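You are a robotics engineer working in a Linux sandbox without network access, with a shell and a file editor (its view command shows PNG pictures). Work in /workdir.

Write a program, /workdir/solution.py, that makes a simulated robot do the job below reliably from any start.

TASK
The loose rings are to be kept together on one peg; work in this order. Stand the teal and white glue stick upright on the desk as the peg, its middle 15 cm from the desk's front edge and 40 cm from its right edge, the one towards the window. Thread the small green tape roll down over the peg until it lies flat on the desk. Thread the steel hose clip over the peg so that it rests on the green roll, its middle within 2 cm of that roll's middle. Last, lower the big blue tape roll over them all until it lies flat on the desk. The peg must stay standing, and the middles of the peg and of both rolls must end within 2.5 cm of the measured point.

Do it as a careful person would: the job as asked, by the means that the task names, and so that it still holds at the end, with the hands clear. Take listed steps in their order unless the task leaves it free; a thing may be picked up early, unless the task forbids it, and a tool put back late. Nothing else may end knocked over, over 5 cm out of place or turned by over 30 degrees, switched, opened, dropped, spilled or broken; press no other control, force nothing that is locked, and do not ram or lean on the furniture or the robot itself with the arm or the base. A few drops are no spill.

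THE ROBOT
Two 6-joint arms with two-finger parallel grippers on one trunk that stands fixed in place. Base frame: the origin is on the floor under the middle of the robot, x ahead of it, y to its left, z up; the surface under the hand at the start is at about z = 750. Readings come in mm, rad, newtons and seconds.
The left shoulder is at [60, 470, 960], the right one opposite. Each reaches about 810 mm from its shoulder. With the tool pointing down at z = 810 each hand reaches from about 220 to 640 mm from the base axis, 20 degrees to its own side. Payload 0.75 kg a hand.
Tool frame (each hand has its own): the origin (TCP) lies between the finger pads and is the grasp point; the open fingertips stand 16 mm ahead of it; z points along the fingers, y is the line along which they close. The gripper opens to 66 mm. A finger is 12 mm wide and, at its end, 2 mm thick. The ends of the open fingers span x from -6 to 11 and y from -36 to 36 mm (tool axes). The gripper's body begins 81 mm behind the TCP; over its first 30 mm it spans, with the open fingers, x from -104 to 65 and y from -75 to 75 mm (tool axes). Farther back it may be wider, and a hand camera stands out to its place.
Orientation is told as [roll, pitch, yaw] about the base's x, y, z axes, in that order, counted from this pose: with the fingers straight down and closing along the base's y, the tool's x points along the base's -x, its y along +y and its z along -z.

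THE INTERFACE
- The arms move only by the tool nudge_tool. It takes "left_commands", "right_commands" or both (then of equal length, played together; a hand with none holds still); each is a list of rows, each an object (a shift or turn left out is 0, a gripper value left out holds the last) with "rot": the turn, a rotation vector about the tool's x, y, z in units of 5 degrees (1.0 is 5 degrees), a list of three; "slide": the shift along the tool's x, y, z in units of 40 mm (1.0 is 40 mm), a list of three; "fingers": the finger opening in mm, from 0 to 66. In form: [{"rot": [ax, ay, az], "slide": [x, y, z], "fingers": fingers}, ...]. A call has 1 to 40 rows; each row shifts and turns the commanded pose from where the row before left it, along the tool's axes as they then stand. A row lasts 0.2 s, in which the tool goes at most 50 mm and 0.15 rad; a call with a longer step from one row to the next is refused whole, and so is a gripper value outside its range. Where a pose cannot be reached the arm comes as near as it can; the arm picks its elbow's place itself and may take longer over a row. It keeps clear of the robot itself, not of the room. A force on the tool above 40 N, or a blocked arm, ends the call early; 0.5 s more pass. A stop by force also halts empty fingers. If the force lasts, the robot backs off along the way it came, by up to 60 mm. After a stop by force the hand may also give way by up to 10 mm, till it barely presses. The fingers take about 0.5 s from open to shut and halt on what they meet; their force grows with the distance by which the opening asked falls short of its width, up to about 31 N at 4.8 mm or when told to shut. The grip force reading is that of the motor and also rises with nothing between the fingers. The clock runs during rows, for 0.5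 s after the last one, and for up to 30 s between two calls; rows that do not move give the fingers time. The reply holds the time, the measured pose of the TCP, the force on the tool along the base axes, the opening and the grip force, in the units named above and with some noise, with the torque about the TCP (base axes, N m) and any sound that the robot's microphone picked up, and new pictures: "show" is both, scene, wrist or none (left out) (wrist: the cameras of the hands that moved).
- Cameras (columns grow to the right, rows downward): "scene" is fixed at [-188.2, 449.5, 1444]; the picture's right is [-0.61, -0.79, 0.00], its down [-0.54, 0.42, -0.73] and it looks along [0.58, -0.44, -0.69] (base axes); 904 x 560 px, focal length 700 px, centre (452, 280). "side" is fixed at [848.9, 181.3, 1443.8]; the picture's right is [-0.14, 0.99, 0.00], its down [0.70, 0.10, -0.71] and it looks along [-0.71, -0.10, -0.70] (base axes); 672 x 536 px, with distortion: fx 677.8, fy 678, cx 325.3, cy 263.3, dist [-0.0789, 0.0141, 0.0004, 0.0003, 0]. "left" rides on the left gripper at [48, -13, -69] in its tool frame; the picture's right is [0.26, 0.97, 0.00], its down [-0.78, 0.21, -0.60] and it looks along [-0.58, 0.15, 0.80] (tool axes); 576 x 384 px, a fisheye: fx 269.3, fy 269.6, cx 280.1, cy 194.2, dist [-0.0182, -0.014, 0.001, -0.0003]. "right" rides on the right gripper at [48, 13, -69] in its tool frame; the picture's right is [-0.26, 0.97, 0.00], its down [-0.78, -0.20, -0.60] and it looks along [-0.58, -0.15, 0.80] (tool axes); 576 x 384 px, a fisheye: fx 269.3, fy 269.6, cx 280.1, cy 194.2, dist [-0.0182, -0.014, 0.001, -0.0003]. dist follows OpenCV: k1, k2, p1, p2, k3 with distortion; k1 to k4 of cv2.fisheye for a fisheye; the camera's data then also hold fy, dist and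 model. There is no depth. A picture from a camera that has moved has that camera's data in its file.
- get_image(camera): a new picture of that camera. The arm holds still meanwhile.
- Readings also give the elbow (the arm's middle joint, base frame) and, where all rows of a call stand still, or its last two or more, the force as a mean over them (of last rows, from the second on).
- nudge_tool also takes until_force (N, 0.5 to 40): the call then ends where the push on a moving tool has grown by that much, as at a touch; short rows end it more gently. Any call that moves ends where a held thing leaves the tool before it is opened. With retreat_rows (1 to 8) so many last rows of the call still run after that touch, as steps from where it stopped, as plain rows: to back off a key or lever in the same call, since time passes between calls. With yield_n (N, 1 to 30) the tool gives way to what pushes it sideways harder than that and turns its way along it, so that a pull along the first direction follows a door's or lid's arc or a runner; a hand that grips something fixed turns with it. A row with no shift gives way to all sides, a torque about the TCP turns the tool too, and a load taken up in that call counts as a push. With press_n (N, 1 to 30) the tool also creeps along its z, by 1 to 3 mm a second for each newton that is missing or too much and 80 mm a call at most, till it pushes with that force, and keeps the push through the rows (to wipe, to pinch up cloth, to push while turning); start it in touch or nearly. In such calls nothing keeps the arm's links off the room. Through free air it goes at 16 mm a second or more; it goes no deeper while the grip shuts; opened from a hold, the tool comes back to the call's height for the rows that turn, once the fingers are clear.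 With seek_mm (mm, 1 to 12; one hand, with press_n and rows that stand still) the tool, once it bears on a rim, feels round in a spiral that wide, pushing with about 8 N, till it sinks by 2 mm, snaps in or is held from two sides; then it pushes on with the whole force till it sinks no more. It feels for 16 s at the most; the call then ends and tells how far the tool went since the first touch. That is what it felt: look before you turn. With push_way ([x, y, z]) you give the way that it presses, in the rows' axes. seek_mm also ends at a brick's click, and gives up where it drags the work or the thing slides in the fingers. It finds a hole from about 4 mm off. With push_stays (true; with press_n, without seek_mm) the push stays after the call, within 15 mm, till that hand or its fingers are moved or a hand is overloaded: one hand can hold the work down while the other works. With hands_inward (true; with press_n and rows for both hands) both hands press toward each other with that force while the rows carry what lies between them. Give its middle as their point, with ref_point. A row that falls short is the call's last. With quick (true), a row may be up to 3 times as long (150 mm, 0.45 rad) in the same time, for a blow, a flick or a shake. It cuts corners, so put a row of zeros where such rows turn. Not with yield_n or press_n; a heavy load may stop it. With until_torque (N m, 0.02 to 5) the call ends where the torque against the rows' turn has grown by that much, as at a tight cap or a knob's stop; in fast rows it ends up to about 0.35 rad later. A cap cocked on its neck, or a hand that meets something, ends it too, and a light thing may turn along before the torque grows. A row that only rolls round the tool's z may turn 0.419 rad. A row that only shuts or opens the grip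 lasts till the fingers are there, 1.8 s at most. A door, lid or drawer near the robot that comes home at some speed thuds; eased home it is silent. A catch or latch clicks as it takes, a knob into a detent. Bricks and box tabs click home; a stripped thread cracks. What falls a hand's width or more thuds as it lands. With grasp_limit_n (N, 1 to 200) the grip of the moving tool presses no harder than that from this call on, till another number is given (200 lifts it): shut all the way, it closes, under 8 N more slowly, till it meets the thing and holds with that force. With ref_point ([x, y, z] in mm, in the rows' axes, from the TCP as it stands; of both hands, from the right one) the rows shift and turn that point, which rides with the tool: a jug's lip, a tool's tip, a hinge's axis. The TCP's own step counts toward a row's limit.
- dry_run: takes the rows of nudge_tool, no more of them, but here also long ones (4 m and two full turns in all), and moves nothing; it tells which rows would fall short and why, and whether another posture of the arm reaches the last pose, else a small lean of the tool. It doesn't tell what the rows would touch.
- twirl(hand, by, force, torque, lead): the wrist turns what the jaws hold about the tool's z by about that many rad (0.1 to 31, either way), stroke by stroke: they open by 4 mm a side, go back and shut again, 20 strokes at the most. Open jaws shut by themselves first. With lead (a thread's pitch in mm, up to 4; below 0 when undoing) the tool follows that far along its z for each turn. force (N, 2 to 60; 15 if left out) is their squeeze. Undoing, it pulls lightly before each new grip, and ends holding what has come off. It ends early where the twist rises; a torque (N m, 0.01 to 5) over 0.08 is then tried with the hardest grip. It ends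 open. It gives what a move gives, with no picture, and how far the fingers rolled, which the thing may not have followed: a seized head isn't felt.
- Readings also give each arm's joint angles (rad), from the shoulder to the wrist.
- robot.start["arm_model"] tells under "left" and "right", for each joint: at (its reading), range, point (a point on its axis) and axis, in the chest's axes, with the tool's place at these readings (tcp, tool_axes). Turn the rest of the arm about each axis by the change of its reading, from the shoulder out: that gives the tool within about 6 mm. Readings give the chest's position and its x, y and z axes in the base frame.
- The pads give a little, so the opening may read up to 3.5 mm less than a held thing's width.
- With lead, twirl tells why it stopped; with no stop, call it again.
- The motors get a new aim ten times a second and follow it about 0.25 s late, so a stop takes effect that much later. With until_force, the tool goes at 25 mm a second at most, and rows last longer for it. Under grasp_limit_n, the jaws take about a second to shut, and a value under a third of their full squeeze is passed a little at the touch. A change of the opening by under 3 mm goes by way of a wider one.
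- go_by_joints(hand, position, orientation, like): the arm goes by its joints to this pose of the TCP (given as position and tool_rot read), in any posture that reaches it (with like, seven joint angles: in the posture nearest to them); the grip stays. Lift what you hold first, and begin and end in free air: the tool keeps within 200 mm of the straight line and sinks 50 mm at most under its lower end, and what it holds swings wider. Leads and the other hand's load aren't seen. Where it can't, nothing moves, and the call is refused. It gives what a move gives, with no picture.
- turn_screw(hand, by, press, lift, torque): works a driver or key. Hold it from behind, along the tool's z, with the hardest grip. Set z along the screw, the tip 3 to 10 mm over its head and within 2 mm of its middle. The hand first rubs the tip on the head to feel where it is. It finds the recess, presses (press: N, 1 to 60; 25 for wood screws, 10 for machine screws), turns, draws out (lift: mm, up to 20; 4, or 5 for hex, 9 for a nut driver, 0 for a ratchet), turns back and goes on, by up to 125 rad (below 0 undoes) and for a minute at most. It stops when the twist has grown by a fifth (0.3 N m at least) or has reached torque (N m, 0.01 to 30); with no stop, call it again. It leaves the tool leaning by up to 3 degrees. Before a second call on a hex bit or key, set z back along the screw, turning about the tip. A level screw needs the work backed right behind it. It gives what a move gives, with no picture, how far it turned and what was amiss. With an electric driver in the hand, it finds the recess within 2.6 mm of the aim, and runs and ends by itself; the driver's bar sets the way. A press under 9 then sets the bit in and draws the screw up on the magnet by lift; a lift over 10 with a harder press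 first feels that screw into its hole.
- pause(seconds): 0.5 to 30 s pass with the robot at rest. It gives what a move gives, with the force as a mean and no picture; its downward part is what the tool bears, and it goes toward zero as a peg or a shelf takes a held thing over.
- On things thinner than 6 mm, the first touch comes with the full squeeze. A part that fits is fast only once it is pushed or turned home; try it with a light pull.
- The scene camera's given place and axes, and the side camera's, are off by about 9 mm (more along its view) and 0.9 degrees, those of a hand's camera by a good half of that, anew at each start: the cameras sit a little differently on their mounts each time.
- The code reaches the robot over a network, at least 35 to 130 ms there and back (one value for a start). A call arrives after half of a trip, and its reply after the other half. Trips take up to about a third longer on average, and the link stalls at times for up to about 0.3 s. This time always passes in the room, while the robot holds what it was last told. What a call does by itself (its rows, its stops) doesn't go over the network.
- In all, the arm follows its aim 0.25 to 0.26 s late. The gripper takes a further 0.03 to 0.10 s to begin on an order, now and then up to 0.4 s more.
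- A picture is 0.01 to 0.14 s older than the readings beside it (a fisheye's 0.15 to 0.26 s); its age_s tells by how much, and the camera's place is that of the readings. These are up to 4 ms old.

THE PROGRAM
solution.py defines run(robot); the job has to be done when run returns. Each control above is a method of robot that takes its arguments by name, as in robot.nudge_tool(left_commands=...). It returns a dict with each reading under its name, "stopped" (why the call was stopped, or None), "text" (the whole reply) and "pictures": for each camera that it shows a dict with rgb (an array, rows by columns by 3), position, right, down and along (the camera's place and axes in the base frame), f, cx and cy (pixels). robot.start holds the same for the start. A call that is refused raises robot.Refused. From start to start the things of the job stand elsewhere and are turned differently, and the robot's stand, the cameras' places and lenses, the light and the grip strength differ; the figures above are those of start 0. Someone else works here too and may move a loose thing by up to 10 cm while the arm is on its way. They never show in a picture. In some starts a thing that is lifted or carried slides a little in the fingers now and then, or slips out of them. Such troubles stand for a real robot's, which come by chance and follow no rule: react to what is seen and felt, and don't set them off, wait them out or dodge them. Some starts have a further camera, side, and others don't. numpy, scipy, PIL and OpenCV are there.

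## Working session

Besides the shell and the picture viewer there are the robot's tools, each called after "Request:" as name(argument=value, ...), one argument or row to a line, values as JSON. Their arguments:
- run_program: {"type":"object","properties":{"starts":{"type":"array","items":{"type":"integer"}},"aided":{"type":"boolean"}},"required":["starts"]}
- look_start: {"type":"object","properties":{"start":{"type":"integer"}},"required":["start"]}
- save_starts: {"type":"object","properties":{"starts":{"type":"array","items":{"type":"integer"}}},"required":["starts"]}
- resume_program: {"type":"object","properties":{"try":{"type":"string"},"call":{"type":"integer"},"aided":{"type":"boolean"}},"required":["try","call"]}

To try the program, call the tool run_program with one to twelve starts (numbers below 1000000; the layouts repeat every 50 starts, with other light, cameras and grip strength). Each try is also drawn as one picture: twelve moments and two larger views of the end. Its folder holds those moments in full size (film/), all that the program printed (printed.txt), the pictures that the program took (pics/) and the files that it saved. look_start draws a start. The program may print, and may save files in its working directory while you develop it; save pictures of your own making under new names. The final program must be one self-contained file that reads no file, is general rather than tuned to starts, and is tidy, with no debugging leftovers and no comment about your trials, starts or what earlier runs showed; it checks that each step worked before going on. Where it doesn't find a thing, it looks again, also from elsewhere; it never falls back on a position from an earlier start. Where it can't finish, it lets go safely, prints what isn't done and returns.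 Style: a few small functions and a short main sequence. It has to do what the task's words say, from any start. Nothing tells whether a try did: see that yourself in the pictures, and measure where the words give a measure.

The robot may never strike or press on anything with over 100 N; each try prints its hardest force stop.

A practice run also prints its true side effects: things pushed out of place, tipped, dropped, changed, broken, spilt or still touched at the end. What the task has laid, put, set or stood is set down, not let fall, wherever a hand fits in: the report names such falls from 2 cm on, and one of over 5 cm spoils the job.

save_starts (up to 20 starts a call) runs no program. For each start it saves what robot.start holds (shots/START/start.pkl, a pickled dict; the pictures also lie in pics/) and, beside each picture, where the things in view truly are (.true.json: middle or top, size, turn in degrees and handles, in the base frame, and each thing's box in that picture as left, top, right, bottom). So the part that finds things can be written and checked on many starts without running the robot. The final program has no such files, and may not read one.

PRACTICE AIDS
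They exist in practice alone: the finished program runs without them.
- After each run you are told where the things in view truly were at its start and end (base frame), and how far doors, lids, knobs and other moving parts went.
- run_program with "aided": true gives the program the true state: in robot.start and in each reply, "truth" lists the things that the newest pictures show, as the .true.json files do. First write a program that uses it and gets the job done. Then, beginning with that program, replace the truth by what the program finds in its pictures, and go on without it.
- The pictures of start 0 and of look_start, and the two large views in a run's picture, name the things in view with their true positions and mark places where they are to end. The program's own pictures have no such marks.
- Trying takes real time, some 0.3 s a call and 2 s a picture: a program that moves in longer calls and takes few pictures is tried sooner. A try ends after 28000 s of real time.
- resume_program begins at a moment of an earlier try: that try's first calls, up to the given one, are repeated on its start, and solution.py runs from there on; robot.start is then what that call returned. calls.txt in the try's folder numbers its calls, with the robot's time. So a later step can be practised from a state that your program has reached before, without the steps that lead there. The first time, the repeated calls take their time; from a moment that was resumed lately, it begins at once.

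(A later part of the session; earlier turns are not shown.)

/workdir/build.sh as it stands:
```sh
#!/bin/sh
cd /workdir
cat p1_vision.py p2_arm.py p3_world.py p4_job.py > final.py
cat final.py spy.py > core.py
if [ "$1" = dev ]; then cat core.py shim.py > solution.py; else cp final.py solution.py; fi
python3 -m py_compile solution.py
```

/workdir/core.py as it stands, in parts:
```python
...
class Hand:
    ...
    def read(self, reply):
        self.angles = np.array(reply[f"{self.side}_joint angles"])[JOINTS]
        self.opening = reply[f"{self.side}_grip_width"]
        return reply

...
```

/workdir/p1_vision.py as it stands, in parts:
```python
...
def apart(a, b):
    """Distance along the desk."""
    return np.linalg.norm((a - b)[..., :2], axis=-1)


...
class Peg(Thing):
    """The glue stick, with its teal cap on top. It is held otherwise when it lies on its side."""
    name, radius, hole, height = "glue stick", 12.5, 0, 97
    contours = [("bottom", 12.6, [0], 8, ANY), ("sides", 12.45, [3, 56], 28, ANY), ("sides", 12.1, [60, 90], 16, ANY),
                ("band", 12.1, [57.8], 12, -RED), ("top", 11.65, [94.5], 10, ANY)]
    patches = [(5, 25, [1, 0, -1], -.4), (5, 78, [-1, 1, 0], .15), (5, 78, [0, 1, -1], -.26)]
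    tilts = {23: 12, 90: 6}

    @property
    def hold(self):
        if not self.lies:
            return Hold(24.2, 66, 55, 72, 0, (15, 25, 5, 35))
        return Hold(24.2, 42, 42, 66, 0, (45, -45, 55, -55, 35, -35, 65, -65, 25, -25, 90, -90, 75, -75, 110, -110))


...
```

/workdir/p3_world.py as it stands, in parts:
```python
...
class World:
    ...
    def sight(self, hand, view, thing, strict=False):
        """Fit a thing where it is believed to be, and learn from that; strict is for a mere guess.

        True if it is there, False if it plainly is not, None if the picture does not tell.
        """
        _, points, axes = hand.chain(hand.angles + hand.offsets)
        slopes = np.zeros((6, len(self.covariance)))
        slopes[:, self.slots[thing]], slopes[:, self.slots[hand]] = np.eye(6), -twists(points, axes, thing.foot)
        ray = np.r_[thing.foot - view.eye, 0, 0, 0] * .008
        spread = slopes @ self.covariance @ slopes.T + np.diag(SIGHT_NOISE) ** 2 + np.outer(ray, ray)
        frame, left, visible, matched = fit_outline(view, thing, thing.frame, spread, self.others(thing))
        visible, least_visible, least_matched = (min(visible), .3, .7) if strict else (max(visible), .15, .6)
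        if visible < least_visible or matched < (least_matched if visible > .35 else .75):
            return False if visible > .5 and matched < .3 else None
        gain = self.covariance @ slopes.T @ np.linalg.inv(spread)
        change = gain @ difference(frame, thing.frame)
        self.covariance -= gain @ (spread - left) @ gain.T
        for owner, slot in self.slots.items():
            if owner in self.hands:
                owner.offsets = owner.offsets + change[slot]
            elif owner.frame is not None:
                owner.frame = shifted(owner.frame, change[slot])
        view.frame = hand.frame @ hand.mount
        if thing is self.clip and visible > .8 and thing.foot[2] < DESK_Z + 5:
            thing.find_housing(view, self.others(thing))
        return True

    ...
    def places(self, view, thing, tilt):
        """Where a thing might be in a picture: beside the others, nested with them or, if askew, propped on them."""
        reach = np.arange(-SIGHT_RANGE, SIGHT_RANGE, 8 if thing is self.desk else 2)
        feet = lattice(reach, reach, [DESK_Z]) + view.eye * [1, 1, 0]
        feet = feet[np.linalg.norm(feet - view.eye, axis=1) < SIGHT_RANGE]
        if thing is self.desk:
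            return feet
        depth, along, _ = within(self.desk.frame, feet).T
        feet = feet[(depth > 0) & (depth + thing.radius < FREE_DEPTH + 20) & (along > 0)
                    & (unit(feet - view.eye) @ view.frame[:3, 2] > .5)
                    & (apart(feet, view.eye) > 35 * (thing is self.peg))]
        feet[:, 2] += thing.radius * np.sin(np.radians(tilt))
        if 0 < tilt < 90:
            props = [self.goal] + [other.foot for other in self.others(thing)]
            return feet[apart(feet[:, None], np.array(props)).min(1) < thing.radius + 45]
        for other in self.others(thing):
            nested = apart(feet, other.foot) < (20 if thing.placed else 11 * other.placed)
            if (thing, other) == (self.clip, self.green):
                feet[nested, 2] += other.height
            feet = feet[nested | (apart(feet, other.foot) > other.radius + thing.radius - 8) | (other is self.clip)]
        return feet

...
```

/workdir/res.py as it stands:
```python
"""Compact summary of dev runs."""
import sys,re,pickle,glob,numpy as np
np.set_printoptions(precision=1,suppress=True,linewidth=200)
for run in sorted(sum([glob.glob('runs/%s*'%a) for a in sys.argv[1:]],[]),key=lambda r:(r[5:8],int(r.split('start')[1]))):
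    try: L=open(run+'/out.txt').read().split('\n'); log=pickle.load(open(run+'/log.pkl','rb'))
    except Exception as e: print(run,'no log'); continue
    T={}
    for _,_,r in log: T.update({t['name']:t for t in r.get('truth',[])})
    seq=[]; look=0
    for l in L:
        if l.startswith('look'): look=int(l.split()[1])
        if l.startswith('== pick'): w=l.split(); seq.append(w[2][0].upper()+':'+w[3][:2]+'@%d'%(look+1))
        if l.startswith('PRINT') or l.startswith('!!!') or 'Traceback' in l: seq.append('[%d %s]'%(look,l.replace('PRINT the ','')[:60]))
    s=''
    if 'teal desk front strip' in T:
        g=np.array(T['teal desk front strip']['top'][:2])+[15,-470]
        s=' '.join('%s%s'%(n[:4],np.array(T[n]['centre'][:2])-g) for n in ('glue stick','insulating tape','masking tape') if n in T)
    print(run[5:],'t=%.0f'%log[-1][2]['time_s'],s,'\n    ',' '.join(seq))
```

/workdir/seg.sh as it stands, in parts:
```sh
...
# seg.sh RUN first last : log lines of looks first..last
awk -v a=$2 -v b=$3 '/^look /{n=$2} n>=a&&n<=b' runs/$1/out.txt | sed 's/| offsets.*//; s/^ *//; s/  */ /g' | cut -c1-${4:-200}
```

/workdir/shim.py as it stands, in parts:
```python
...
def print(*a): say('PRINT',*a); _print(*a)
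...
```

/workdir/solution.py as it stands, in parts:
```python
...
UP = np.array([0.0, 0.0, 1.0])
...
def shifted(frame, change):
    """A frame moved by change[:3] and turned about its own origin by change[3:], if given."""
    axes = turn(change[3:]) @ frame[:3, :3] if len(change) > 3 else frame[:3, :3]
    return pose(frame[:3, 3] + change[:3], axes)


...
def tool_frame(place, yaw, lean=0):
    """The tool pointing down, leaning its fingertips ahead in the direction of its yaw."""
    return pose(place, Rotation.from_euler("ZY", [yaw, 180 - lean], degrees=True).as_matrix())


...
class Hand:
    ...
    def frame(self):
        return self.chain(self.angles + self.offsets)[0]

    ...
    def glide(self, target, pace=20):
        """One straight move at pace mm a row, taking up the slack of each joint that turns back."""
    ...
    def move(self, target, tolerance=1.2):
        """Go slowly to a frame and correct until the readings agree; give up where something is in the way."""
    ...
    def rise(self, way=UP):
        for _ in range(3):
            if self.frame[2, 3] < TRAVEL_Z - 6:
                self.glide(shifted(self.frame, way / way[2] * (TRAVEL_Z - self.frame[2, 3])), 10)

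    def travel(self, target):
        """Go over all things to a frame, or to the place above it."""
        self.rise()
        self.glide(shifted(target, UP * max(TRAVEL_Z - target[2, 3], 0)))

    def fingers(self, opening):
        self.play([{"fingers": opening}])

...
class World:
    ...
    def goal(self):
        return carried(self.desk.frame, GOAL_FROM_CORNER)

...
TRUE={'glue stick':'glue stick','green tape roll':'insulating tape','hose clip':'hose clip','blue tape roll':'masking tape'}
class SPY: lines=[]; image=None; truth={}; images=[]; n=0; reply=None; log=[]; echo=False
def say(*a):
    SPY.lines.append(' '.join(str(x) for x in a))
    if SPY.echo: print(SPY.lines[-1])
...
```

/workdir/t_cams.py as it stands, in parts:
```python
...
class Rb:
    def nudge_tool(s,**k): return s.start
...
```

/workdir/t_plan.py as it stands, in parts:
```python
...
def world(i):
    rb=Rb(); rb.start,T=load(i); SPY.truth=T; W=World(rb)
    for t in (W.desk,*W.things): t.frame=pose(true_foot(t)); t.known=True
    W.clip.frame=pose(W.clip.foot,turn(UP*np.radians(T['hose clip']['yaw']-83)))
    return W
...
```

```bash
cd /workdir; cat slides.py; python3 slides.py 014 016 021 026 027 032 2>&1 | cut -c1-220 | head -60
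```

```text
"""Slides in the fingers as seen by follow (16+ runs): the shift of the accepted fit."""
import sys,re,glob,numpy as np
for run in sorted(sum([glob.glob('runs/%s*'%a) for a in sys.argv[1:]],[])):
    L=open(run+'/out.txt').read().split('\n'); held=None; out=[]; n=0
    for i,l in enumerate(L):
        w=l.split()
        if l.startswith('== pick'): name=w[3][:4]; k=0
        if w[:2]==['fingers','0']: held=name
        elif w[:1]==['fingers'] or 'slipped' in l:
            if 'slipped' in l: out.append('%s@%d SLIP'%(name,n))
            held=None
        if l.startswith('look'):
            n=int(w[1])
            if held:
                k+=1; F=[x for x in L[i+1:i+4] if x.startswith('    fit '+held)]
                if not F: out.append('%s@%d nofit'%(held,n)); continue
                m=[float(x.split('match')[1].split()[0]) for x in F]; sh=np.array(re.findall(r'-?[\d.]+',F[0].split('shift')[1]),float)
                if np.linalg.norm(sh[:3])>3 or m[0]<.6 or np.linalg.norm(sh[3:])>3: out.append('%s@%d#%d m%s %s z%s'%(held,n,k,m,sh.round().astype(int).tolist(),re.findall(r'-?[\d.]+',l)[3]))
    print(run[5:],' | '.join(out))
014_start10 blue@60#1 m[0.83] [-3, -1, 0, 0, 0, 0] z781.5
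014_start11 blue@82#1 m[0.71] [-2, -2, 0, 0, 0, 0] z779.7 | blue@82 SLIP | blue@96#7 m[0.76] [0, 0, -4, 0, 2, 0] z836.3
014_start12 hose@52#7 m[0.55] [0, 0, -1, -2, 1, 0] z829.
014_start13 glue@28#2 m[0.67] [1, 2, -1, 2, -2, 0] z898.1 | hose@65#7 m[0.65] [0, 0, 0, -3, 2, 0] z830.5 | blue@76 SLIP | blue@86#1 m[0.86] [-1, -4, 1, 0, 1, 0] z780.9
014_start14 
014_start5 
014_start6 gree@31#3 m[0.51] [0, 1, 0, 0, 1, 0] z905.4 | gree@32#4 m[0.51] [0, 1, 0, 0, 1, 0] z902. | gree@33#5 m[0.45] [0, 0, 0, 0, 1, 0] z882.3 | gree@34#6 m[0.52] [0, 0, 0, 0, 1, 0] z864.3 | gree@35#7 m[0.54] [0, 0, 0
014_start7 
014_start8 hose@53#7 m[0.67] [0, 0, 1, -3, 3, 0] z830.7 | hose@55#9 m[0.8] [2, 2, -2, 1, -2, 0] z795.5 | blue@80#1 m[0.47] [-2, 0, 0, 0, 0, 0] z781.8 | blue@81#2 m[0.74] [-3, 0, 0, -1, 0, 0] z894.8 | blue@82#3 m[0.51] [0
014_start9 blue@85#6 m[0.79] [-1, 0, -4, 0, 0, 0] z869.3
016_start15 glue@13#2 m[0.58, 0.86] [0, 1, -1, 0, 1, 0] z904.5 | hose@48#5 m[0.59, 0.46] [0, 0, 0, -1, 1, 0] z829.4 | blue@61#1 m[0.83, 0.85] [-5, -2, 0, -1, 0, 0] z780.5
016_start16 hose@73#7 m[0.77, 0.54] [1, 2, -3, 1, -1, 0] z793.9
016_start17 hose@54#7 m[0.55, 0.52] [0, 0, 0, 0, 0, 0] z795. | hose@55#8 m[0.57, 0.71] [0, 0, 0, 0, 0, 0] z786.5
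016_start18 hose@51#7 m[0.7, 0.7] [1, 2, -3, 1, -1, 0] z793.2
016_start19 hose@67#7 m[0.91, 0.91] [1, 2, -2, 1, 0, 0] z792.9 | blue@94 SLIP
016_start20 gree@28 SLIP | hose@61#8 m[0.91, 0.66] [-1, -2, 3, 1, 0, 0] z789.2
016_start21 
016_start22 
016_start23 blue@75 SLIP | blue@83#1 m[0.81, 0.87] [-4, -1, 0, 0, 0, 0] z781.8
016_start24 
021_start26 glue@12#1 m[0.88, 0.93] [0, 1, 3, 1, -1, 0] z832.9
021_start27 blue@81#1 m[0.79, 0.73] [1, -3, 0, 0, 1, 0] z778.8
021_start28 hose@51#8 m[1.0, 1.0] [-1, -2, 3, 0, 0, 0] z787.6
021_start29 
021_start30 blue@116#2 m[0.88, 0.86] [0, 1, -3, 0, 0, 0] z902.5
021_start31 
021_start32 
021_start33 
021_start34 
021_start35 hose@48#5 m[0.52, 0.52] [1, 1, -1, -1, 0, 0] z827.4
026_start36 
026_start37 blue@75#1 m[0.75, 0.75] [-1, 3, -1, 1, 0, 0] z783.4
026_start38 hose@78#8 m[1.0, 1.0] [-1, -2, 3, 0, 1, 0] z788.2 | blue@91#5 m[0.73, 0.74] [0, 0, -4, 1, 0, 0] z839.4
026_start39 
026_start50 blue@93#1 m[0.86, 0.86] [0, -4, 0, -1, 1, 0] z782.8
026_start67 
026_start71 
026_start75 
026_start79 
026_start83 
027_start26 glue@12#1 m[0.98, 0.98] [1, 0, 3, 0, 0, 0] z831.4 | glue@12 SLIP | glue@23#2 m[0.96, 0.67] [-1, 0, -4, 0, 0, 0] z899.7
027_start30 glue@12 SLIP | glue@31 SLIP
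027_start37 glue@12 SLIP | blue@86#1 m[0.69, 0.73] [-2, 4, 0, 1, 0, 0] z781.3
027_start9 glue@12 SLIP | gree@43#2 m[0.79, 0.78] [0, 0, -5, 0, 1, 0] z899.7 | hose@59 SLIP | blue@100 SLIP
032_start10 blue@63#1 m[0.6, 0.52] [2, -3, 0, -1, 0, 0] z782.5 | blue@80 SLIP
032_start12 blue@77 SLIP
032_start17 blue@77 SLIP
032_start18 hose@49#6 m[0.57, 0.69] [-1, 0, 0, 0, 0, 0] z803.5 | hose@51#8 m[0.52, 0.41] [0, 0, 2, 0, 0, 0] z795.4 | blue@77 SLIP
032_start28 hose@44 SLIP | blue@71 SLIP | blue@98#2 m[0.69, 0.71] [0, 1, -1, 3, -2, 0] z900.3
032_start31 blue@60 SLIP
032_start34 gree@31 SLIP
032_start8 blue@78 SLIP | blue@98#9 m[0.59, 0.59] [0, 0, 0, 0, 0, 0] z782.3
```

```bash
cd /workdir; cat > lean_fault.py <<'E'

# practice-only fault injection: push the peg over inside the finished stack, then recover
_work=work
def work(world,refused):
    _work(world,refused); h=world.right; rng=np.random.default_rng(int(abs(h.frame[0,3]*1000))); a=rng.uniform(0,6.28); d=np.array([np.cos(a),np.sin(a),0])
    say('== FAULT lean',np.degrees(a)); t=tool_frame(world.peg.foot+UP*97-d*32,60,15)
    h.fingers(0); h.travel(t); h.move(t); h.glide(shifted(t,d*46),4); h.glide(shifted(t,d*20),8); h.rise()
    h.robot.nudge_tool(right_commands=[{'slide':[0,0,0]}]*5,show='both'); say('== AFTER',[(n[:4],np.round(np.subtract(SPY.truth[n]['centre'],[*world.goal[:2],750])).tolist(),SPY.truth[n].get('tilt')) for n in TRUE.values()])
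    world.blue.placed=False; world.blue.frame=None
    _work(world,refused)
E
./build.sh dev; cat lean_fault.py >> solution.py
```

```text
(no output)
```

Request:
run_program(
  starts=[21,31],
  aided=true,
)

```text
start 21: the program ran to its end; ended at 929 s after 604 calls; force stops 0; side effects: none; picture: runs/033_start21/film.png
truly, at the start (base frame, mm): glue stick middle [465.0, -42.0, 798.0], turned -152.0 degrees; teal desk front strip top [385.0, 350.0, 750.0], turned -90.0 degrees; insulating tape middle [334.0, -51.0, 759.0], turned 0.0 degrees; hose clip middle [326.0, -139.0, 756.0], turned 119.0 degrees; masking tape middle [323.0, 126.0, 762.0], turned -71.0 degrees; blue-spot cap middle [561.0, 33.0, 821.0], turned -90.0 degrees; mode dial middle [546.0, 131.0, 802.0], turned to 0.0 degrees (shut 0.0, open 60.0); green-spot cap middle [561.0, -39.0, 821.0], turned -40.0 degrees; reject bin middle [595.0, -285.0, 775.0], turned -90.0 degrees; blue-topped cylinder middle [561.0, 33.0, 789.0], turned -90.0 degrees; speed dial middle [546.0, 196.0, 802.0], turned to 90.0 degrees (shut 0.0, open 180.0); green-topped cylinder middle [561.0, -39.0, 789.0], turned -40.0 degrees; emergency stop button middle [608.0, 129.0, 819.0], slid to 0.0 (shut 0.0, open 6.0); yellow-spot cap middle [629.0, 33.0, 821.0], turned 10.0 degrees; pass bin middle [595.0, -155.0, 775.0], turned -90.0 degrees; rear belt selector middle [546.0, 262.0, 802.0], turned to 0.0 degrees (shut -45.0, open 45.0)
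truly, at the end (base frame, mm): glue stick middle [403.0, -118.0, 798.0], turned -89.0 degrees; teal desk front strip top [385.0, 350.0, 750.0], turned -90.0 degrees; insulating tape middle [407.0, -116.0, 759.0], turned 163.0 degrees; hose clip middle [406.0, -112.0, 775.0], turned 148.0 degrees; masking tape middle [407.0, -117.0, 762.0], turned -175.0 degrees; front belt selector middle [546.0, 328.0, 802.0], turned to 0.0 degrees (shut -45.0, open 45.0); rear belt selector middle [546.0, 262.0, 802.0], turned to 0.0 degrees (shut -45.0, open 45.0); speed dial middle [546.0, 196.0, 802.0], turned to 90.0 degrees (shut 0.0, open 180.0); speed table note middle [569.0, 429.0, 751.0]; power switch middle [609.0, 340.0, 796.0], turned to 11.0 degrees (shut -11.0, open 11.0); reject bin middle [595.0, -285.0, 775.0], turned -90.0 degrees; mode dial middle [546.0, 131.0, 802.0], turned to 0.0 degrees (shut 0.0, open 60.0); jog button middle [609.0, 215.0, 794.0], slid to -0.0 (shut 0.0, open 3.0); reset button middle [609.0, 180.0, 794.0], slid to -0.0 (shut 0.0, open 3.0); front drive wheel middle [641.0, 534.0, 801.0], turned to 0.0 degrees (shut 0.0, open 360.0); pass bin middle [595.0, -155.0, 775.0], turned -90.0 degrees
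truly, parts that move: mode dial turns from 0 (shut) to 60 (open) degrees: 0 at the start, 0 to 0 on the way, 0 at the end; speed dial turns from 0 (shut) to 180 (open) degrees: 90 at the start, 90 to 90 on the way, 90 at the end; emergency stop button slides from 0 (shut) to 6 (open) mm: 0 at the start, 0 to 0 on the way, 0 at the end; rear belt selector turns from -45 (shut) to 45 (open) degrees: 0 at the start, 0 to 0 on the way, 0 at the end; front belt selector turns from -45 (shut) to 45 (open) degrees: 0 at the start, 0 to 0 on the way, 0 at the end; power switch turns from -11 (shut) to 11 (open) degrees: 11 at the start, 11 to 11 on the way, 11 at the end; jog button slides from 0 (shut) to 3 (open) mm: -0 at the start, -0 to -0 on the way, -0 at the end; reset button slides from 0 (shut) to 3 (open) mm: -0 at the start, -0 to -0 on the way, -0 at the end
Trying again: the glue stick has left its place.
Trying again: the hose clip lies otherwise than planned.
Trying again: the green tape roll slipped out of the fingers.
The peg stands with all three rings on it.

start 31: the program ran to its end; ended at 840 s after 374 calls; force stops 0; side effects: glue stick tipped; picture: runs/033_start31/film.png
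truly, at the start (base frame, mm): glue stick middle [469.0, -15.0, 798.0], turned -131.0 degrees; teal desk front strip top [385.0, 350.0, 750.0], turned -90.0 degrees; insulating tape middle [458.0, 54.0, 759.0], turned -95.0 degrees; hose clip middle [398.0, -286.0, 756.0], turned -34.0 degrees; masking tape middle [316.0, 161.0, 762.0], turned -145.0 degrees; blue-spot cap middle [561.0, 33.0, 821.0], turned -90.0 degrees; mode dial middle [546.0, 131.0, 802.0], turned to 0.0 degrees (shut 0.0, open 60.0); green-spot cap middle [561.0, -39.0, 821.0], turned -40.0 degrees; blue-topped cylinder middle [561.0, 33.0, 789.0], turned -90.0 degrees; speed dial middle [546.0, 196.0, 802.0], turned to 90.0 degrees (shut 0.0, open 180.0); emergency stop button middle [608.0, 129.0, 819.0], slid to 0.0 (shut 0.0, open 6.0); green-topped cylinder middle [561.0, -39.0, 789.0], turned -40.0 degrees; yellow-spot cap middle [629.0, 33.0, 821.0], turned 10.0 degrees; rear belt selector middle [546.0, 262.0, 802.0], turned to 0.0 degrees (shut -45.0, open 45.0); orange-spot cap middle [629.0, -39.0, 821.0], turned 60.0 degrees; reset button middle [609.0, 180.0, 794.0], slid to -0.0 (shut 0.0, open 3.0)
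truly, at the end (base frame, mm): glue stick middle [388.0, -96.0, 794.0], turned -88.0 degrees; teal desk front strip top [385.0, 350.0, 750.0], turned -90.0 degrees; insulating tape middle [403.0, -117.0, 759.0], turned -145.0 degrees; hose clip middle [397.0, -114.0, 778.0], turned -23.0 degrees; masking tape middle [432.0, -419.0, 762.0], turned 96.0 degrees; front belt selector middle [546.0, 328.0, 802.0], turned to 0.0 degrees (shut -45.0, open 45.0); rear belt selector middle [546.0, 262.0, 802.0], turned to 0.0 degrees (shut -45.0, open 45.0); speed table note middle [569.0, 429.0, 751.0]; speed dial middle [546.0, 196.0, 802.0], turned to 90.0 degrees (shut 0.0, open 180.0); power switch middle [609.0, 340.0, 796.0], turned to 11.0 degrees (shut -11.0, open 11.0); reject bin middle [595.0, -285.0, 775.0], turned -90.0 degrees; mode dial middle [546.0, 131.0, 802.0], turned to 0.0 degrees (shut 0.0, open 60.0); jog button middle [609.0, 215.0, 794.0], slid to -0.0 (shut 0.0, open 3.0); front drive wheel middle [641.0, 534.0, 801.0], turned to 0.0 degrees (shut 0.0, open 360.0); reset button middle [609.0, 180.0, 794.0], slid to -0.0 (shut 0.0, open 3.0); sensor lead middle [634.0, 522.0, 759.0]
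truly, parts that move: mode dial turns from 0 (shut) to 60 (open) degrees: 0 at the start, 0 to 0 on the way, 0 at the end; speed dial turns from 0 (shut) to 180 (open) degrees: 90 at the start, 90 to 90 on the way, 90 at the end; emergency stop button slides from 0 (shut) to 6 (open) mm: 0 at the start, 0 to 0 on the way, 0 at the end; rear belt selector turns from -45 (shut) to 45 (open) degrees: 0 at the start, 0 to 0 on the way, 0 at the end; reset button slides from 0 (shut) to 3 (open) mm: -0 at the start, -0 to -0 on the way, -0 at the end; front belt selector turns from -45 (shut) to 45 (open) degrees: 0 at the start, 0 to 0 on the way, 0 at the end; power switch turns from -11 (shut) to 11 (open) degrees: 11 at the start, 11 to 11 on the way, 11 at the end; jog button slides from 0 (shut) to 3 (open) mm: -0 at the start, -0 to -0 on the way, -0 at the end
Trying again: the glue stick has left its place.
Trying again: the glue stick lies otherwise than planned.
Trying again: the glue stick lies otherwise than planned.
Trying again: the glue stick lies otherwise than planned.
Trying again: the glue stick is not where it was.
Trying again: the hose clip is not where it was.
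Giving up: the hose clip was not found.
Not in place: glue stick, green tape roll, hose clip, blue tape roll.
```

```bash
cd /workdir; python3 res.py 033 | sed 's/PRINT Trying again: the //g; s/PRINT//g' | cut -c1-500; awk '/FAULT/{f=1} f' runs/033_start31/out.txt | sed 's/| offsets.*//; s/^ *//; s/  */ /g' | grep 'AFTER\|^look\|glue\|PRINT\|==' | grep -v '^best' | sed 's/desk err\[[^]]*\];*//; s/green err\[[^]]*\];*//; s/blue err\[[^]]*\];*//' | cut -c1-150 | head -90
```

```text
033_start21 t=929 glue[3. 2.] insu[7. 4.] mask[7. 3.] 
     R:gl@6 R:gr@21 R:ho@38 R:bl@54 R:bl@74 [80 glue stick has left its place.] R:gl@96 R:ho@111 [111 hose clip lies otherwise than planne] R:ho@112 R:gr@129 R:gl@146 R:gr@161 [167 !!! stopped stopped in row 8 (right hand): the held thing le] [167 green tape roll slipped out of the f] R:gr@174 R:ho@191 R:bl@207 [223  The peg stands with all three rings on it.]
033_start31 t=840 glue[-12.  24.] insu[3. 3.] mask[  32. -299.] 
     R:gl@6 R:gr@21 R:ho@38 R:bl@54 R:bl@76 [82 glue stick has left its place.] R:gl@102 [102 glue stick lies otherwise than plann] R:gl@103 [103 glue stick lies otherwise than plann] R:gl@104 [104 glue stick lies otherwise than plann] L:gl@105 [105 glue stick is not where it was.] R:ho@112 [112 hose clip is not where it was.] [142  Giving up: the hose clip was not found.] [142  Not in place: glue stick, green tape roll, hose clip, ]
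== FAULT lean 133.06712704141611
== AFTER [('glue', [-9.0, 20.0, 45.0], 43), ('insu', [9.0, 3.0, 9.0], 0), ('hose', [3.0, 5.0, 27.0], 7), ('mask', [12.0, 5.0, 12.0], 0)]
look 71 left [349.7 221.5 896.1] ['blue ']
look 72 left [313.9 260.5 903.7] ['blue ']
look 73 left [354.6 66. 892.2] ['blue ']
look 74 left [434.8 299.1 903.8] ['blue ']
look 75 left [353.6 143. 898.1] ['blue ']
== pick right blue tape roll [ 446. -119. 781.8] yaw 90 lean 25 call 206
look 76 right [ 442.3 -168.4 896.5] ['blue ']
fit glue s vis 0.49 match 0.32 shift [-0.7 -0.5 -0.7] [0. 0. 0.]
look 77 right [ 446. -117.3 900.2] ['blue ']
fit glue s vis 0.58 match 0.34 shift [-1.8 -1.6 -0.6] [ 0.2 -0.2 0.1]
look 78 right [ 443.5 -116.8 852.3] ['blue ']
fit glue s vis 0.80 match 0.27 shift [-1.5 -0.4 -0.3] [-0. -0.1 0.1]
guesses glue ['[ 389. -115.5 762.5] 90', '[ 423. -121.5 754.9] 23', '[ 385. -111.5 750. ] 0'] 5.2s
fit glue s vis 0.61 match 0.43 shift [ 1.3 -0.1 0.8] [ 0.1 0.1 -2. ]
fit glue s vis 0.69 match 0.50 shift [3.8 2.8 1. ] [ 2.3 -1.5 -0. ]
fit glue s vis 0.77 match 0.29 shift [ 2. -0.9 0.4] [-0.1 0. 0. ]
look 79 right [ 444.5 -118.5 822.9] ['blue ']
look 80 right [ 445.2 -117.5 805.4] ['blue ']
look 81 right [ 443.5 -117.8 780.3] ['blue ']
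look 82 right [ 445.1 -117.3 781.9] []
== place right blue tape roll [ 433.9 -142.9 782.1] yaw 60 lean 25 call 224
PRINT Trying again: the glue stick has left its place.
== place right blue tape roll [ 380. -432.6 781.1] yaw -70 lean 25 call 225
look 83 right [ 380.3 -429.8 900.4] []
look 84 right [ 380.4 -432.2 888. ] []
look 85 right [ 381.1 -432.6 869.6] []
look 86 right [ 380.2 -432.7 840. ] []
look 87 right [ 380.3 -432.2 819.3] []
look 88 right [ 380.3 -432.7 805.8] []
look 89 right [ 380.2 -432.9 790.2] []
look 90 right [ 379.6 -433.4 781.4] []
look 91 right [ 380.2 -433.1 781.7] []
look 92 right [ 363.4 -386.4 899.5] ['blue ']
look 93 left [312.9 25. 891.1] ['glue ']
guesses glue ['[508.8 -95.9 762.5] 90'] 6.1s
fit glue s vis 0.61 match 0.52 shift [ 4.4 -1.1 -0.6] [ 0.1 0. -5.9]
look 94 left [394.2 378.6 904.7] ['glue ']
guesses glue ['[510.5 244.6 762.5] 90'] 5.9s
fit glue s vis 0.74 match 0.43 shift [ 3.8 -2.8 -1.2] [ 0. 0.1 -4.1]
look 95 right [ 273.2 -100.7 894.8] ['glue ']
guesses glue ['[ 385. -157.6 762.5] 90', '[ 413. -119.6 750. ] 0', '[ 399. -119.6 754.9] 23'] 5.7s
fit glue s vis 0.64 match 0.54 shift [-6.8 0.5 0.5] [ 0.1 -0. -2.8]
fit glue s vis 0.80 match 0.30 shift [ 7.2 -0.8 -1.3] [-0.2 0.1 0. ]
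fit glue s vis 0.89 match 0.34 shift [ 7.6 5.2 -0.8] [ 3.7 -3.3 -0. ]
look 96 right [ 394.2 -254.9 904.3] ['glue ']
guesses glue ['[ 512.2 -124. 762.5] 90', '[ 512.2 -140. 750. ] 0', '[ 398.2 -416. 754.9] 23'] 7.8s
fit glue s vis 1.00 match 0.45 shift [ 6.1 -1.8 -0.7] [ 0. 0. -6.2]
fit glue s vis 1.00 match 0.41 shift [1.9 3.4 0.7] [ 0.1 0.1 -0. ]
fit glue s vis 0.85 match 0.39 shift [12.3 8.1 1.5] [ 0.2 -8.9 0.2]
look 97 right [ 315. -297.9 901.5] ['glue ']
guesses glue ['[ 507.6 -279. 762.5] 90', '[ 511.6 -235. 750. ] 0', '[ 423.6 -455. 754.9] 23'] 5.5s
fit glue s vis 1.00 match 0.41 shift [12.7 -0.1 -0.1] [-0. 0. 8.5]
fit glue s vis 1.00 match 0.36 shift [13.3 0.7 -0.3] [ 0.1 0. -0. ]
fit glue s vis 0.39 match 0.40 shift [ 7.8 -2.4 0. ] [-1.9 -0.5 -0. ]
look 98 right [ 350.8 -335.5 896.7] ['glue ']
guesses glue ['[ 510.6 -146.2 762.5] 90', '[ 378.6 -150.2 754.9] 23'] 5.7s
fit glue s vis 0.27 match 0.52 shift [7.5 5.5 0.1] [ 0. -0. -0.5]
fit glue s vis 0.54 match 0.41 shift [0.4 2.7 0. ] [ 2.1 -0.7 -0. ]
look 99 right [ 276.4 -378. 903.3] ['glue ']
guesses glue ['[ 486.1 -420.5 762.5] 90'] 3.6s
fit glue s vis 0.45 match 0.35 shift [-3.1 6.3 0. ] [ 0. -0. -2.3]
look 100 right [ 350. -218. 896.1] ['glue ']
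guesses glue ['[ 398.3 -114.7 762.5] 90', '[396.3 -92.7 754.9] 23', '[372.3 -88.7 750. ] 0'] 8.0s
fit glue s vis 0.74 match 0.45 shift [ 0.1 -6.7 0.1] [0. 0. 0.2]
fit glue s vis 0.81 match 0.69 shift [ 0.1 -0.4 -0.4] [-4.1 -1.2 -0.1]
fit glue s vis 0.86 match 0.18 shift [ 0.6 2.2 -0. ] [-0. -0. 0.]
look 101 right [ 354.7 -139.5 897.1] ['glue ']
guesses glue ['[ 512.2 -136.2 762.5] 90', '[ 388.2 -126.2 754.9] 23', '[ 512.2 -194.2 750. ] 0'] 8.7s
fit glue s vis 1.00 match 0.40 shift [-1.9 -1.8 -0.6] [-0. 0. 3.9]
fit glue s vis 0.70 match 0.94 shift [-1. 2.3 0.9] [-0.2 1.5 0.3]
seen   glue err[-18.4 -27.8 6.6] tilt 21/45 
== pick right glue stick [ 356.7 -122.6 832.3] yaw 112 lean 7 call 271
look 102 right [ 337.8 -139.6 902.1] ['glue ']
fit glue s vis 0.85 match 0.20 shift [-1.5 0.7 -0.2] [ 0.1 1.5 -0.1]
guesses glue ['[ 402. -132.2 762.5] 90', '[396. -92.2 754.9] 23', '[ 512. -132.2 750. ] 0'] 6.2s
fit glue s vis 0.72 match 0.43 shift [-0.4 -1.5 0.4] [ 0. -0. 1.]
fit glue s vis 0.81 match 0.70 shift [ 2.2 -8.1 -3.1] [-10.7 -1.1 -0.2]
seen   glue err[-9.9 3.7 2.3] tilt 26/45 
PRINT Trying again: the glue stick lies otherwise than planned.
== pick right glue stick [364.4 -85.3 826.8] yaw 84 lean 7 call 274
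look 103 right [332.4 -92.4 897.6] ['glue ']
fit glue s vis 0.70 match 0.36 shift [-1.6 1.1 0. ] [-1. -0.7 0.2]
guesses glue ['[ 504.5 -139.5 762.5] 90', '[ 508.5 -193.5 750. ] 0', '[ 374.5 -129.5 754.9] 23'] 6.4s
fit glue s vis 1.00 match 0.45 shift [ 1.3 2.5 -0.2] [ 0. 0. -2.2]
fit glue s vis 0.93 match 0.41 shift [ 1.1 -2.8 0.7] [-0.1 -0. 0. ]
fit glue s vis 0.68 match 0.90 shift [ 0.6 -6.8 0.1] [-2.9 0.5 0.1]
seen  glue err[-31.1 -42. 5.9] tilt 22/45 
PRINT Trying again: the glue stick lies otherwise than planned.
```

```bash
cd /workdir; grep -h AFTER runs/033_start21/out.txt; python3 - <<'E'
import glob,re,numpy as np
H={}
for run in glob.glob('runs/026*')+glob.glob('runs/021*')+glob.glob('runs/016*'):
    L=open(run+'/out.txt').read().split('\n'); prev=''
    for l in L:
        m=re.match(r'    fit (\w+).* vis ([\d.]+) match ([\d.]+)',l)
        if m and not prev.startswith('    best') and float(m[2])>.5: H.setdefault(m[1],[]).append(float(m[3]))
        prev=l
for k,v in H.items(): print(k,len(v),np.histogram(v,[0,.2,.3,.35,.4,.45,.5,.6,.7,1.01])[0])
E
python3 - <<'E'
def sub(f,a,b):
    s=open(f).read(); assert s.count(a)==1,(f,a,s.count(a)); open(f,'w').write(s.replace(a,b))
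sub('/workdir/p1_vision.py',"tilts = {23: 12, 90: 6}","tilts = {24: 12, 44: 8, 90: 6}")
sub('/workdir/p3_world.py','''        if 0 < tilt < 90:
            props''','''        if 0 < tilt < 90 and thing is self.peg:
            return feet[apart(feet, self.goal if self.green.frame is None else self.green.foot) < 16]
        if 0 < tilt < 90:
            props''')
E
```

```text
== AFTER [('glue', [19.0, 1.0, 50.0], 20), ('insu', [5.0, 2.0, 9.0], 0), ('hose', [10.0, 3.0, 25.0], 0), ('mask', [4.0, 7.0, 12.0], 0)]
desk 136 [  1   0   2   0   1   0   6  10 116]
green 1216 [  14    0    2    0    0    1    1   28 1170]
hose 747 [  2   0   0   0   2   5  16  18 704]
glue 1475 [   0    2    0    1    1    4   12   59 1396]
blue 926 [  2   0   0   0   0   0   4  22 898]
```

```bash
cd /workdir; sed -i 's/visible > .5 and matched < .3 else None/visible > .5 and matched < .4 else None/' p3_world.py; grep -n "matched < .4" p3_world.py; ./build.sh dev; cat lean_fault.py >> solution.py
```

```text
65:            return False if visible > .5 and matched < .4 else None
```

Request:
run_program(
  starts=[31,71,81],
  aided=true,
)

```text
start 31: the program ran to its end; ended at 904 s after 594 calls; force stops 0; side effects: none; picture: runs/034_start31/film.png
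truly, at the start (base frame, mm): glue stick middle [469.0, -15.0, 798.0], turned -131.0 degrees; teal desk front strip top [385.0, 350.0, 750.0], turned -90.0 degrees; insulating tape middle [458.0, 54.0, 759.0], turned -95.0 degrees; hose clip middle [398.0, -286.0, 756.0], turned -34.0 degrees; masking tape middle [316.0, 161.0, 762.0], turned -145.0 degrees; blue-spot cap middle [561.0, 33.0, 821.0], turned -90.0 degrees; mode dial middle [546.0, 131.0, 802.0], turned to 0.0 degrees (shut 0.0, open 60.0); green-spot cap middle [561.0, -39.0, 821.0], turned -40.0 degrees; blue-topped cylinder middle [561.0, 33.0, 789.0], turned -90.0 degrees; speed dial middle [546.0, 196.0, 802.0], turned to 90.0 degrees (shut 0.0, open 180.0); emergency stop button middle [608.0, 129.0, 819.0], slid to 0.0 (shut 0.0, open 6.0); green-topped cylinder middle [561.0, -39.0, 789.0], turned -40.0 degrees; yellow-spot cap middle [629.0, 33.0, 821.0], turned 10.0 degrees; rear belt selector middle [546.0, 262.0, 802.0], turned to 0.0 degrees (shut -45.0, open 45.0); orange-spot cap middle [629.0, -39.0, 821.0], turned 60.0 degrees; reset button middle [609.0, 180.0, 794.0], slid to -0.0 (shut 0.0, open 3.0)
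truly, at the end (base frame, mm): glue stick middle [402.0, -111.0, 798.0], turned -123.0 degrees; teal desk front strip top [385.0, 350.0, 750.0], turned -90.0 degrees; insulating tape middle [399.0, -107.0, 759.0], turned 97.0 degrees; hose clip middle [398.0, -108.0, 775.0], turned -70.0 degrees; masking tape middle [401.0, -111.0, 762.0], turned 143.0 degrees; front belt selector middle [546.0, 328.0, 802.0], turned to 0.0 degrees (shut -45.0, open 45.0); rear belt selector middle [546.0, 262.0, 802.0], turned to 0.0 degrees (shut -45.0, open 45.0); speed table note middle [569.0, 429.0, 751.0]; speed dial middle [546.0, 196.0, 802.0], turned to 90.0 degrees (shut 0.0, open 180.0); power switch middle [609.0, 340.0, 796.0], turned to 11.0 degrees (shut -11.0, open 11.0); reject bin middle [595.0, -285.0, 775.0], turned -90.0 degrees; mode dial middle [546.0, 131.0, 802.0], turned to 0.0 degrees (shut 0.0, open 60.0); jog button middle [609.0, 215.0, 794.0], slid to -0.0 (shut 0.0, open 3.0); front drive wheel middle [641.0, 534.0, 801.0], turned to 0.0 degrees (shut 0.0, open 360.0); reset button middle [609.0, 180.0, 794.0], slid to -0.0 (shut 0.0, open 3.0); sensor lead middle [634.0, 522.0, 759.0]
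truly, parts that move: mode dial turns from 0 (shut) to 60 (open) degrees: 0 at the start, 0 to 0 on the way, 0 at the end; speed dial turns from 0 (shut) to 180 (open) degrees: 90 at the start, 90 to 90 on the way, 90 at the end; emergency stop button slides from 0 (shut) to 6 (open) mm: 0 at the start, 0 to 0 on the way, 0 at the end; rear belt selector turns from -45 (shut) to 45 (open) degrees: 0 at the start, 0 to 0 on the way, 0 at the end; reset button slides from 0 (shut) to 3 (open) mm: -0 at the start, -0 to -0 on the way, -0 at the end; front belt selector turns from -45 (shut) to 45 (open) degrees: 0 at the start, 0 to 0 on the way, 0 at the end; power switch turns from -11 (shut) to 11 (open) degrees: 11 at the start, 11 to 11 on the way, 11 at the end; jog button slides from 0 (shut) to 3 (open) mm: -0 at the start, -0 to -0 on the way, -0 at the end
Trying again: the glue stick has left its place.
Trying again: the glue stick lies otherwise than planned.
The peg stands with all three rings on it.

start 71: the program ran to its end; ended at 843 s after 586 calls; force stops 0; side effects: none; picture: runs/034_start71/film.png
truly, at the start (base frame, mm): glue stick middle [465.0, -42.0, 798.0], turned -152.0 degrees; teal desk front strip top [385.0, 350.0, 750.0], turned -90.0 degrees; insulating tape middle [334.0, -51.0, 759.0], turned 0.0 degrees; hose clip middle [326.0, -139.0, 756.0], turned 119.0 degrees; masking tape middle [323.0, 126.0, 762.0], turned -71.0 degrees; blue-spot cap middle [561.0, 33.0, 821.0], turned -90.0 degrees; mode dial middle [546.0, 131.0, 802.0], turned to 0.0 degrees (shut 0.0, open 60.0); green-spot cap middle [561.0, -39.0, 821.0], turned -40.0 degrees; blue-topped cylinder middle [561.0, 33.0, 789.0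], turned -90.0 degrees; speed dial middle [546.0, 196.0, 802.0], turned to 90.0 degrees (shut 0.0, open 180.0); green-topped cylinder middle [561.0, -39.0, 789.0], turned -40.0 degrees; emergency stop button middle [608.0, 129.0, 819.0], slid to 0.0 (shut 0.0, open 6.0); yellow-spot cap middle [629.0, 33.0, 821.0], turned 10.0 degrees; reject bin middle [595.0, -285.0, 775.0], turned -90.0 degrees; orange-spot cap middle [629.0, -39.0, 821.0], turned 60.0 degrees; yellow-topped cylinder middle [629.0, 33.0, 789.0], turned 10.0 degrees
truly, at the end (base frame, mm): glue stick middle [403.0, -118.0, 798.0], turned -74.0 degrees; teal desk front strip top [385.0, 350.0, 750.0], turned -90.0 degrees; insulating tape middle [405.0, -119.0, 759.0], turned -67.0 degrees; hose clip middle [407.0, -122.0, 775.0], turned 98.0 degrees; masking tape middle [403.0, -116.0, 762.0], turned 90.0 degrees; front belt selector middle [546.0, 328.0, 802.0], turned to 0.0 degrees (shut -45.0, open 45.0); rear belt selector middle [546.0, 262.0, 802.0], turned to 0.0 degrees (shut -45.0, open 45.0); speed table note middle [569.0, 429.0, 751.0]; speed dial middle [546.0, 196.0, 802.0], turned to 90.0 degrees (shut 0.0, open 180.0); power switch middle [609.0, 340.0, 796.0], turned to 11.0 degrees (shut -11.0, open 11.0); reject bin middle [595.0, -285.0, 775.0], turned -90.0 degrees; mode dial middle [546.0, 131.0, 802.0], turned to 0.0 degrees (shut 0.0, open 60.0); jog button middle [609.0, 215.0, 794.0], slid to -0.0 (shut 0.0, open 3.0); front drive wheel middle [641.0, 534.0, 801.0], turned to 0.0 degrees (shut 0.0, open 360.0); reset button middle [609.0, 180.0, 794.0], slid to -0.0 (shut 0.0, open 3.0); pass bin middle [595.0, -155.0, 775.0], turned -90.0 degrees
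truly, parts that move: mode dial turns from 0 (shut) to 60 (open) degrees: 0 at the start, 0 to 0 on the way, 0 at the end; speed dial turns from 0 (shut) to 180 (open) degrees: 90 at the start, 90 to 90 on the way, 90 at the end; emergency stop button slides from 0 (shut) to 6 (open) mm: 0 at the start, 0 to 0 on the way, 0 at the end; front belt selector turns from -45 (shut) to 45 (open) degrees: 0 at the start, 0 to 0 on the way, 0 at the end; rear belt selector turns from -45 (shut) to 45 (open) degrees: 0 at the start, 0 to 0 on the way, 0 at the end; power switch turns from -11 (shut) to 11 (open) degrees: 11 at the start, 11 to 11 on the way, 11 at the end; jog button slides from 0 (shut) to 3 (open) mm: -0 at the start, -0 to -0 on the way, -0 at the end; reset button slides from 0 (shut) to 3 (open) mm: -0 at the start, -0 to -0 on the way, -0 at the end
Trying again: something is in the right hand's way.
Trying again: the glue stick has left its place.
The peg stands with all three rings on it.

start 81: the program ran to its end; ended at 977 s after 633 calls; force stops 0; side effects: none; picture: runs/034_start81/film.png
truly, at the start (base frame, mm): glue stick middle [469.0, -15.0, 798.0], turned -131.0 degrees; teal desk front strip top [385.0, 350.0, 750.0], turned -90.0 degrees; insulating tape middle [458.0, 54.0, 759.0], turned -95.0 degrees; hose clip middle [398.0, -286.0, 756.0], turned -34.0 degrees; masking tape middle [316.0, 161.0, 762.0], turned -145.0 degrees; blue-spot cap middle [561.0, 33.0, 821.0], turned -90.0 degrees; mode dial middle [546.0, 131.0, 802.0], turned to 0.0 degrees (shut 0.0, open 60.0); speed dial middle [546.0, 196.0, 802.0], turned to 90.0 degrees (shut 0.0, open 180.0); blue-topped cylinder middle [561.0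, 33.0, 789.0], turned -90.0 degrees; green-spot cap middle [561.0, -39.0, 821.0], turned -40.0 degrees; emergency stop button middle [608.0, 129.0, 819.0], slid to 0.0 (shut 0.0, open 6.0); green-topped cylinder middle [561.0, -39.0, 789.0], turned -40.0 degrees; yellow-spot cap middle [629.0, 33.0, 821.0], turned 10.0 degrees; rear belt selector middle [546.0, 262.0, 802.0], turned to 0.0 degrees (shut -45.0, open 45.0); reset button middle [609.0, 180.0, 794.0], slid to -0.0 (shut 0.0, open 3.0); yellow-topped cylinder middle [629.0, 33.0, 789.0], turned 10.0 degrees
truly, at the end (base frame, mm): glue stick middle [405.0, -113.0, 798.0], turned 51.0 degrees; teal desk front strip top [385.0, 350.0, 750.0], turned -90.0 degrees; insulating tape middle [405.0, -112.0, 759.0], turned 135.0 degrees; hose clip middle [404.0, -114.0, 775.0], turned -23.0 degrees; masking tape middle [405.0, -113.0, 762.0], turned 148.0 degrees; front belt selector middle [546.0, 328.0, 802.0], turned to 0.0 degrees (shut -45.0, open 45.0); rear belt selector middle [546.0, 262.0, 802.0], turned to 0.0 degrees (shut -45.0, open 45.0); speed table note middle [569.0, 429.0, 751.0]; speed dial middle [546.0, 196.0, 802.0], turned to 90.0 degrees (shut 0.0, open 180.0); power switch middle [609.0, 340.0, 796.0], turned to 11.0 degrees (shut -11.0, open 11.0); reject bin middle [595.0, -285.0, 775.0], turned -90.0 degrees; mode dial middle [546.0, 131.0, 802.0], turned to 0.0 degrees (shut 0.0, open 60.0); jog button middle [609.0, 215.0, 794.0], slid to -0.0 (shut 0.0, open 3.0); front drive wheel middle [641.0, 534.0, 801.0], turned to 0.0 degrees (shut 0.0, open 360.0); reset button middle [609.0, 180.0, 794.0], slid to -0.0 (shut 0.0, open 3.0); pass bin middle [595.0, -155.0, 775.0],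 turned -90.0 degrees
truly, parts that move: mode dial turns from 0 (shut) to 60 (open) degrees: 0 at the start, 0 to 0 on the way, 0 at the end; speed dial turns from 0 (shut) to 180 (open) degrees: 90 at the start, 90 to 90 on the way, 90 at the end; emergency stop button slides from 0 (shut) to 6 (open) mm: 0 at the start, 0 to 0 on the way, 0 at the end; rear belt selector turns from -45 (shut) to 45 (open) degrees: 0 at the start, 0 to 0 on the way, 0 at the end; reset button slides from 0 (shut) to 3 (open) mm: -0 at the start, -0 to -0 on the way, -0 at the end; front belt selector turns from -45 (shut) to 45 (open) degrees: 0 at the start, 0 to 0 on the way, 0 at the end; power switch turns from -11 (shut) to 11 (open) degrees: 11 at the start, 11 to 11 on the way, 11 at the end; jog button slides from 0 (shut) to 3 (open) mm: -0 at the start, -0 to -0 on the way, -0 at the end
Trying again: the blue tape roll slipped out of the fingers.
Trying again: the glue stick has left its place.
Trying again: the glue stick lies otherwise than planned.
Trying again: the blue tape roll slipped out of the fingers.
The peg stands with all three rings on it.
```

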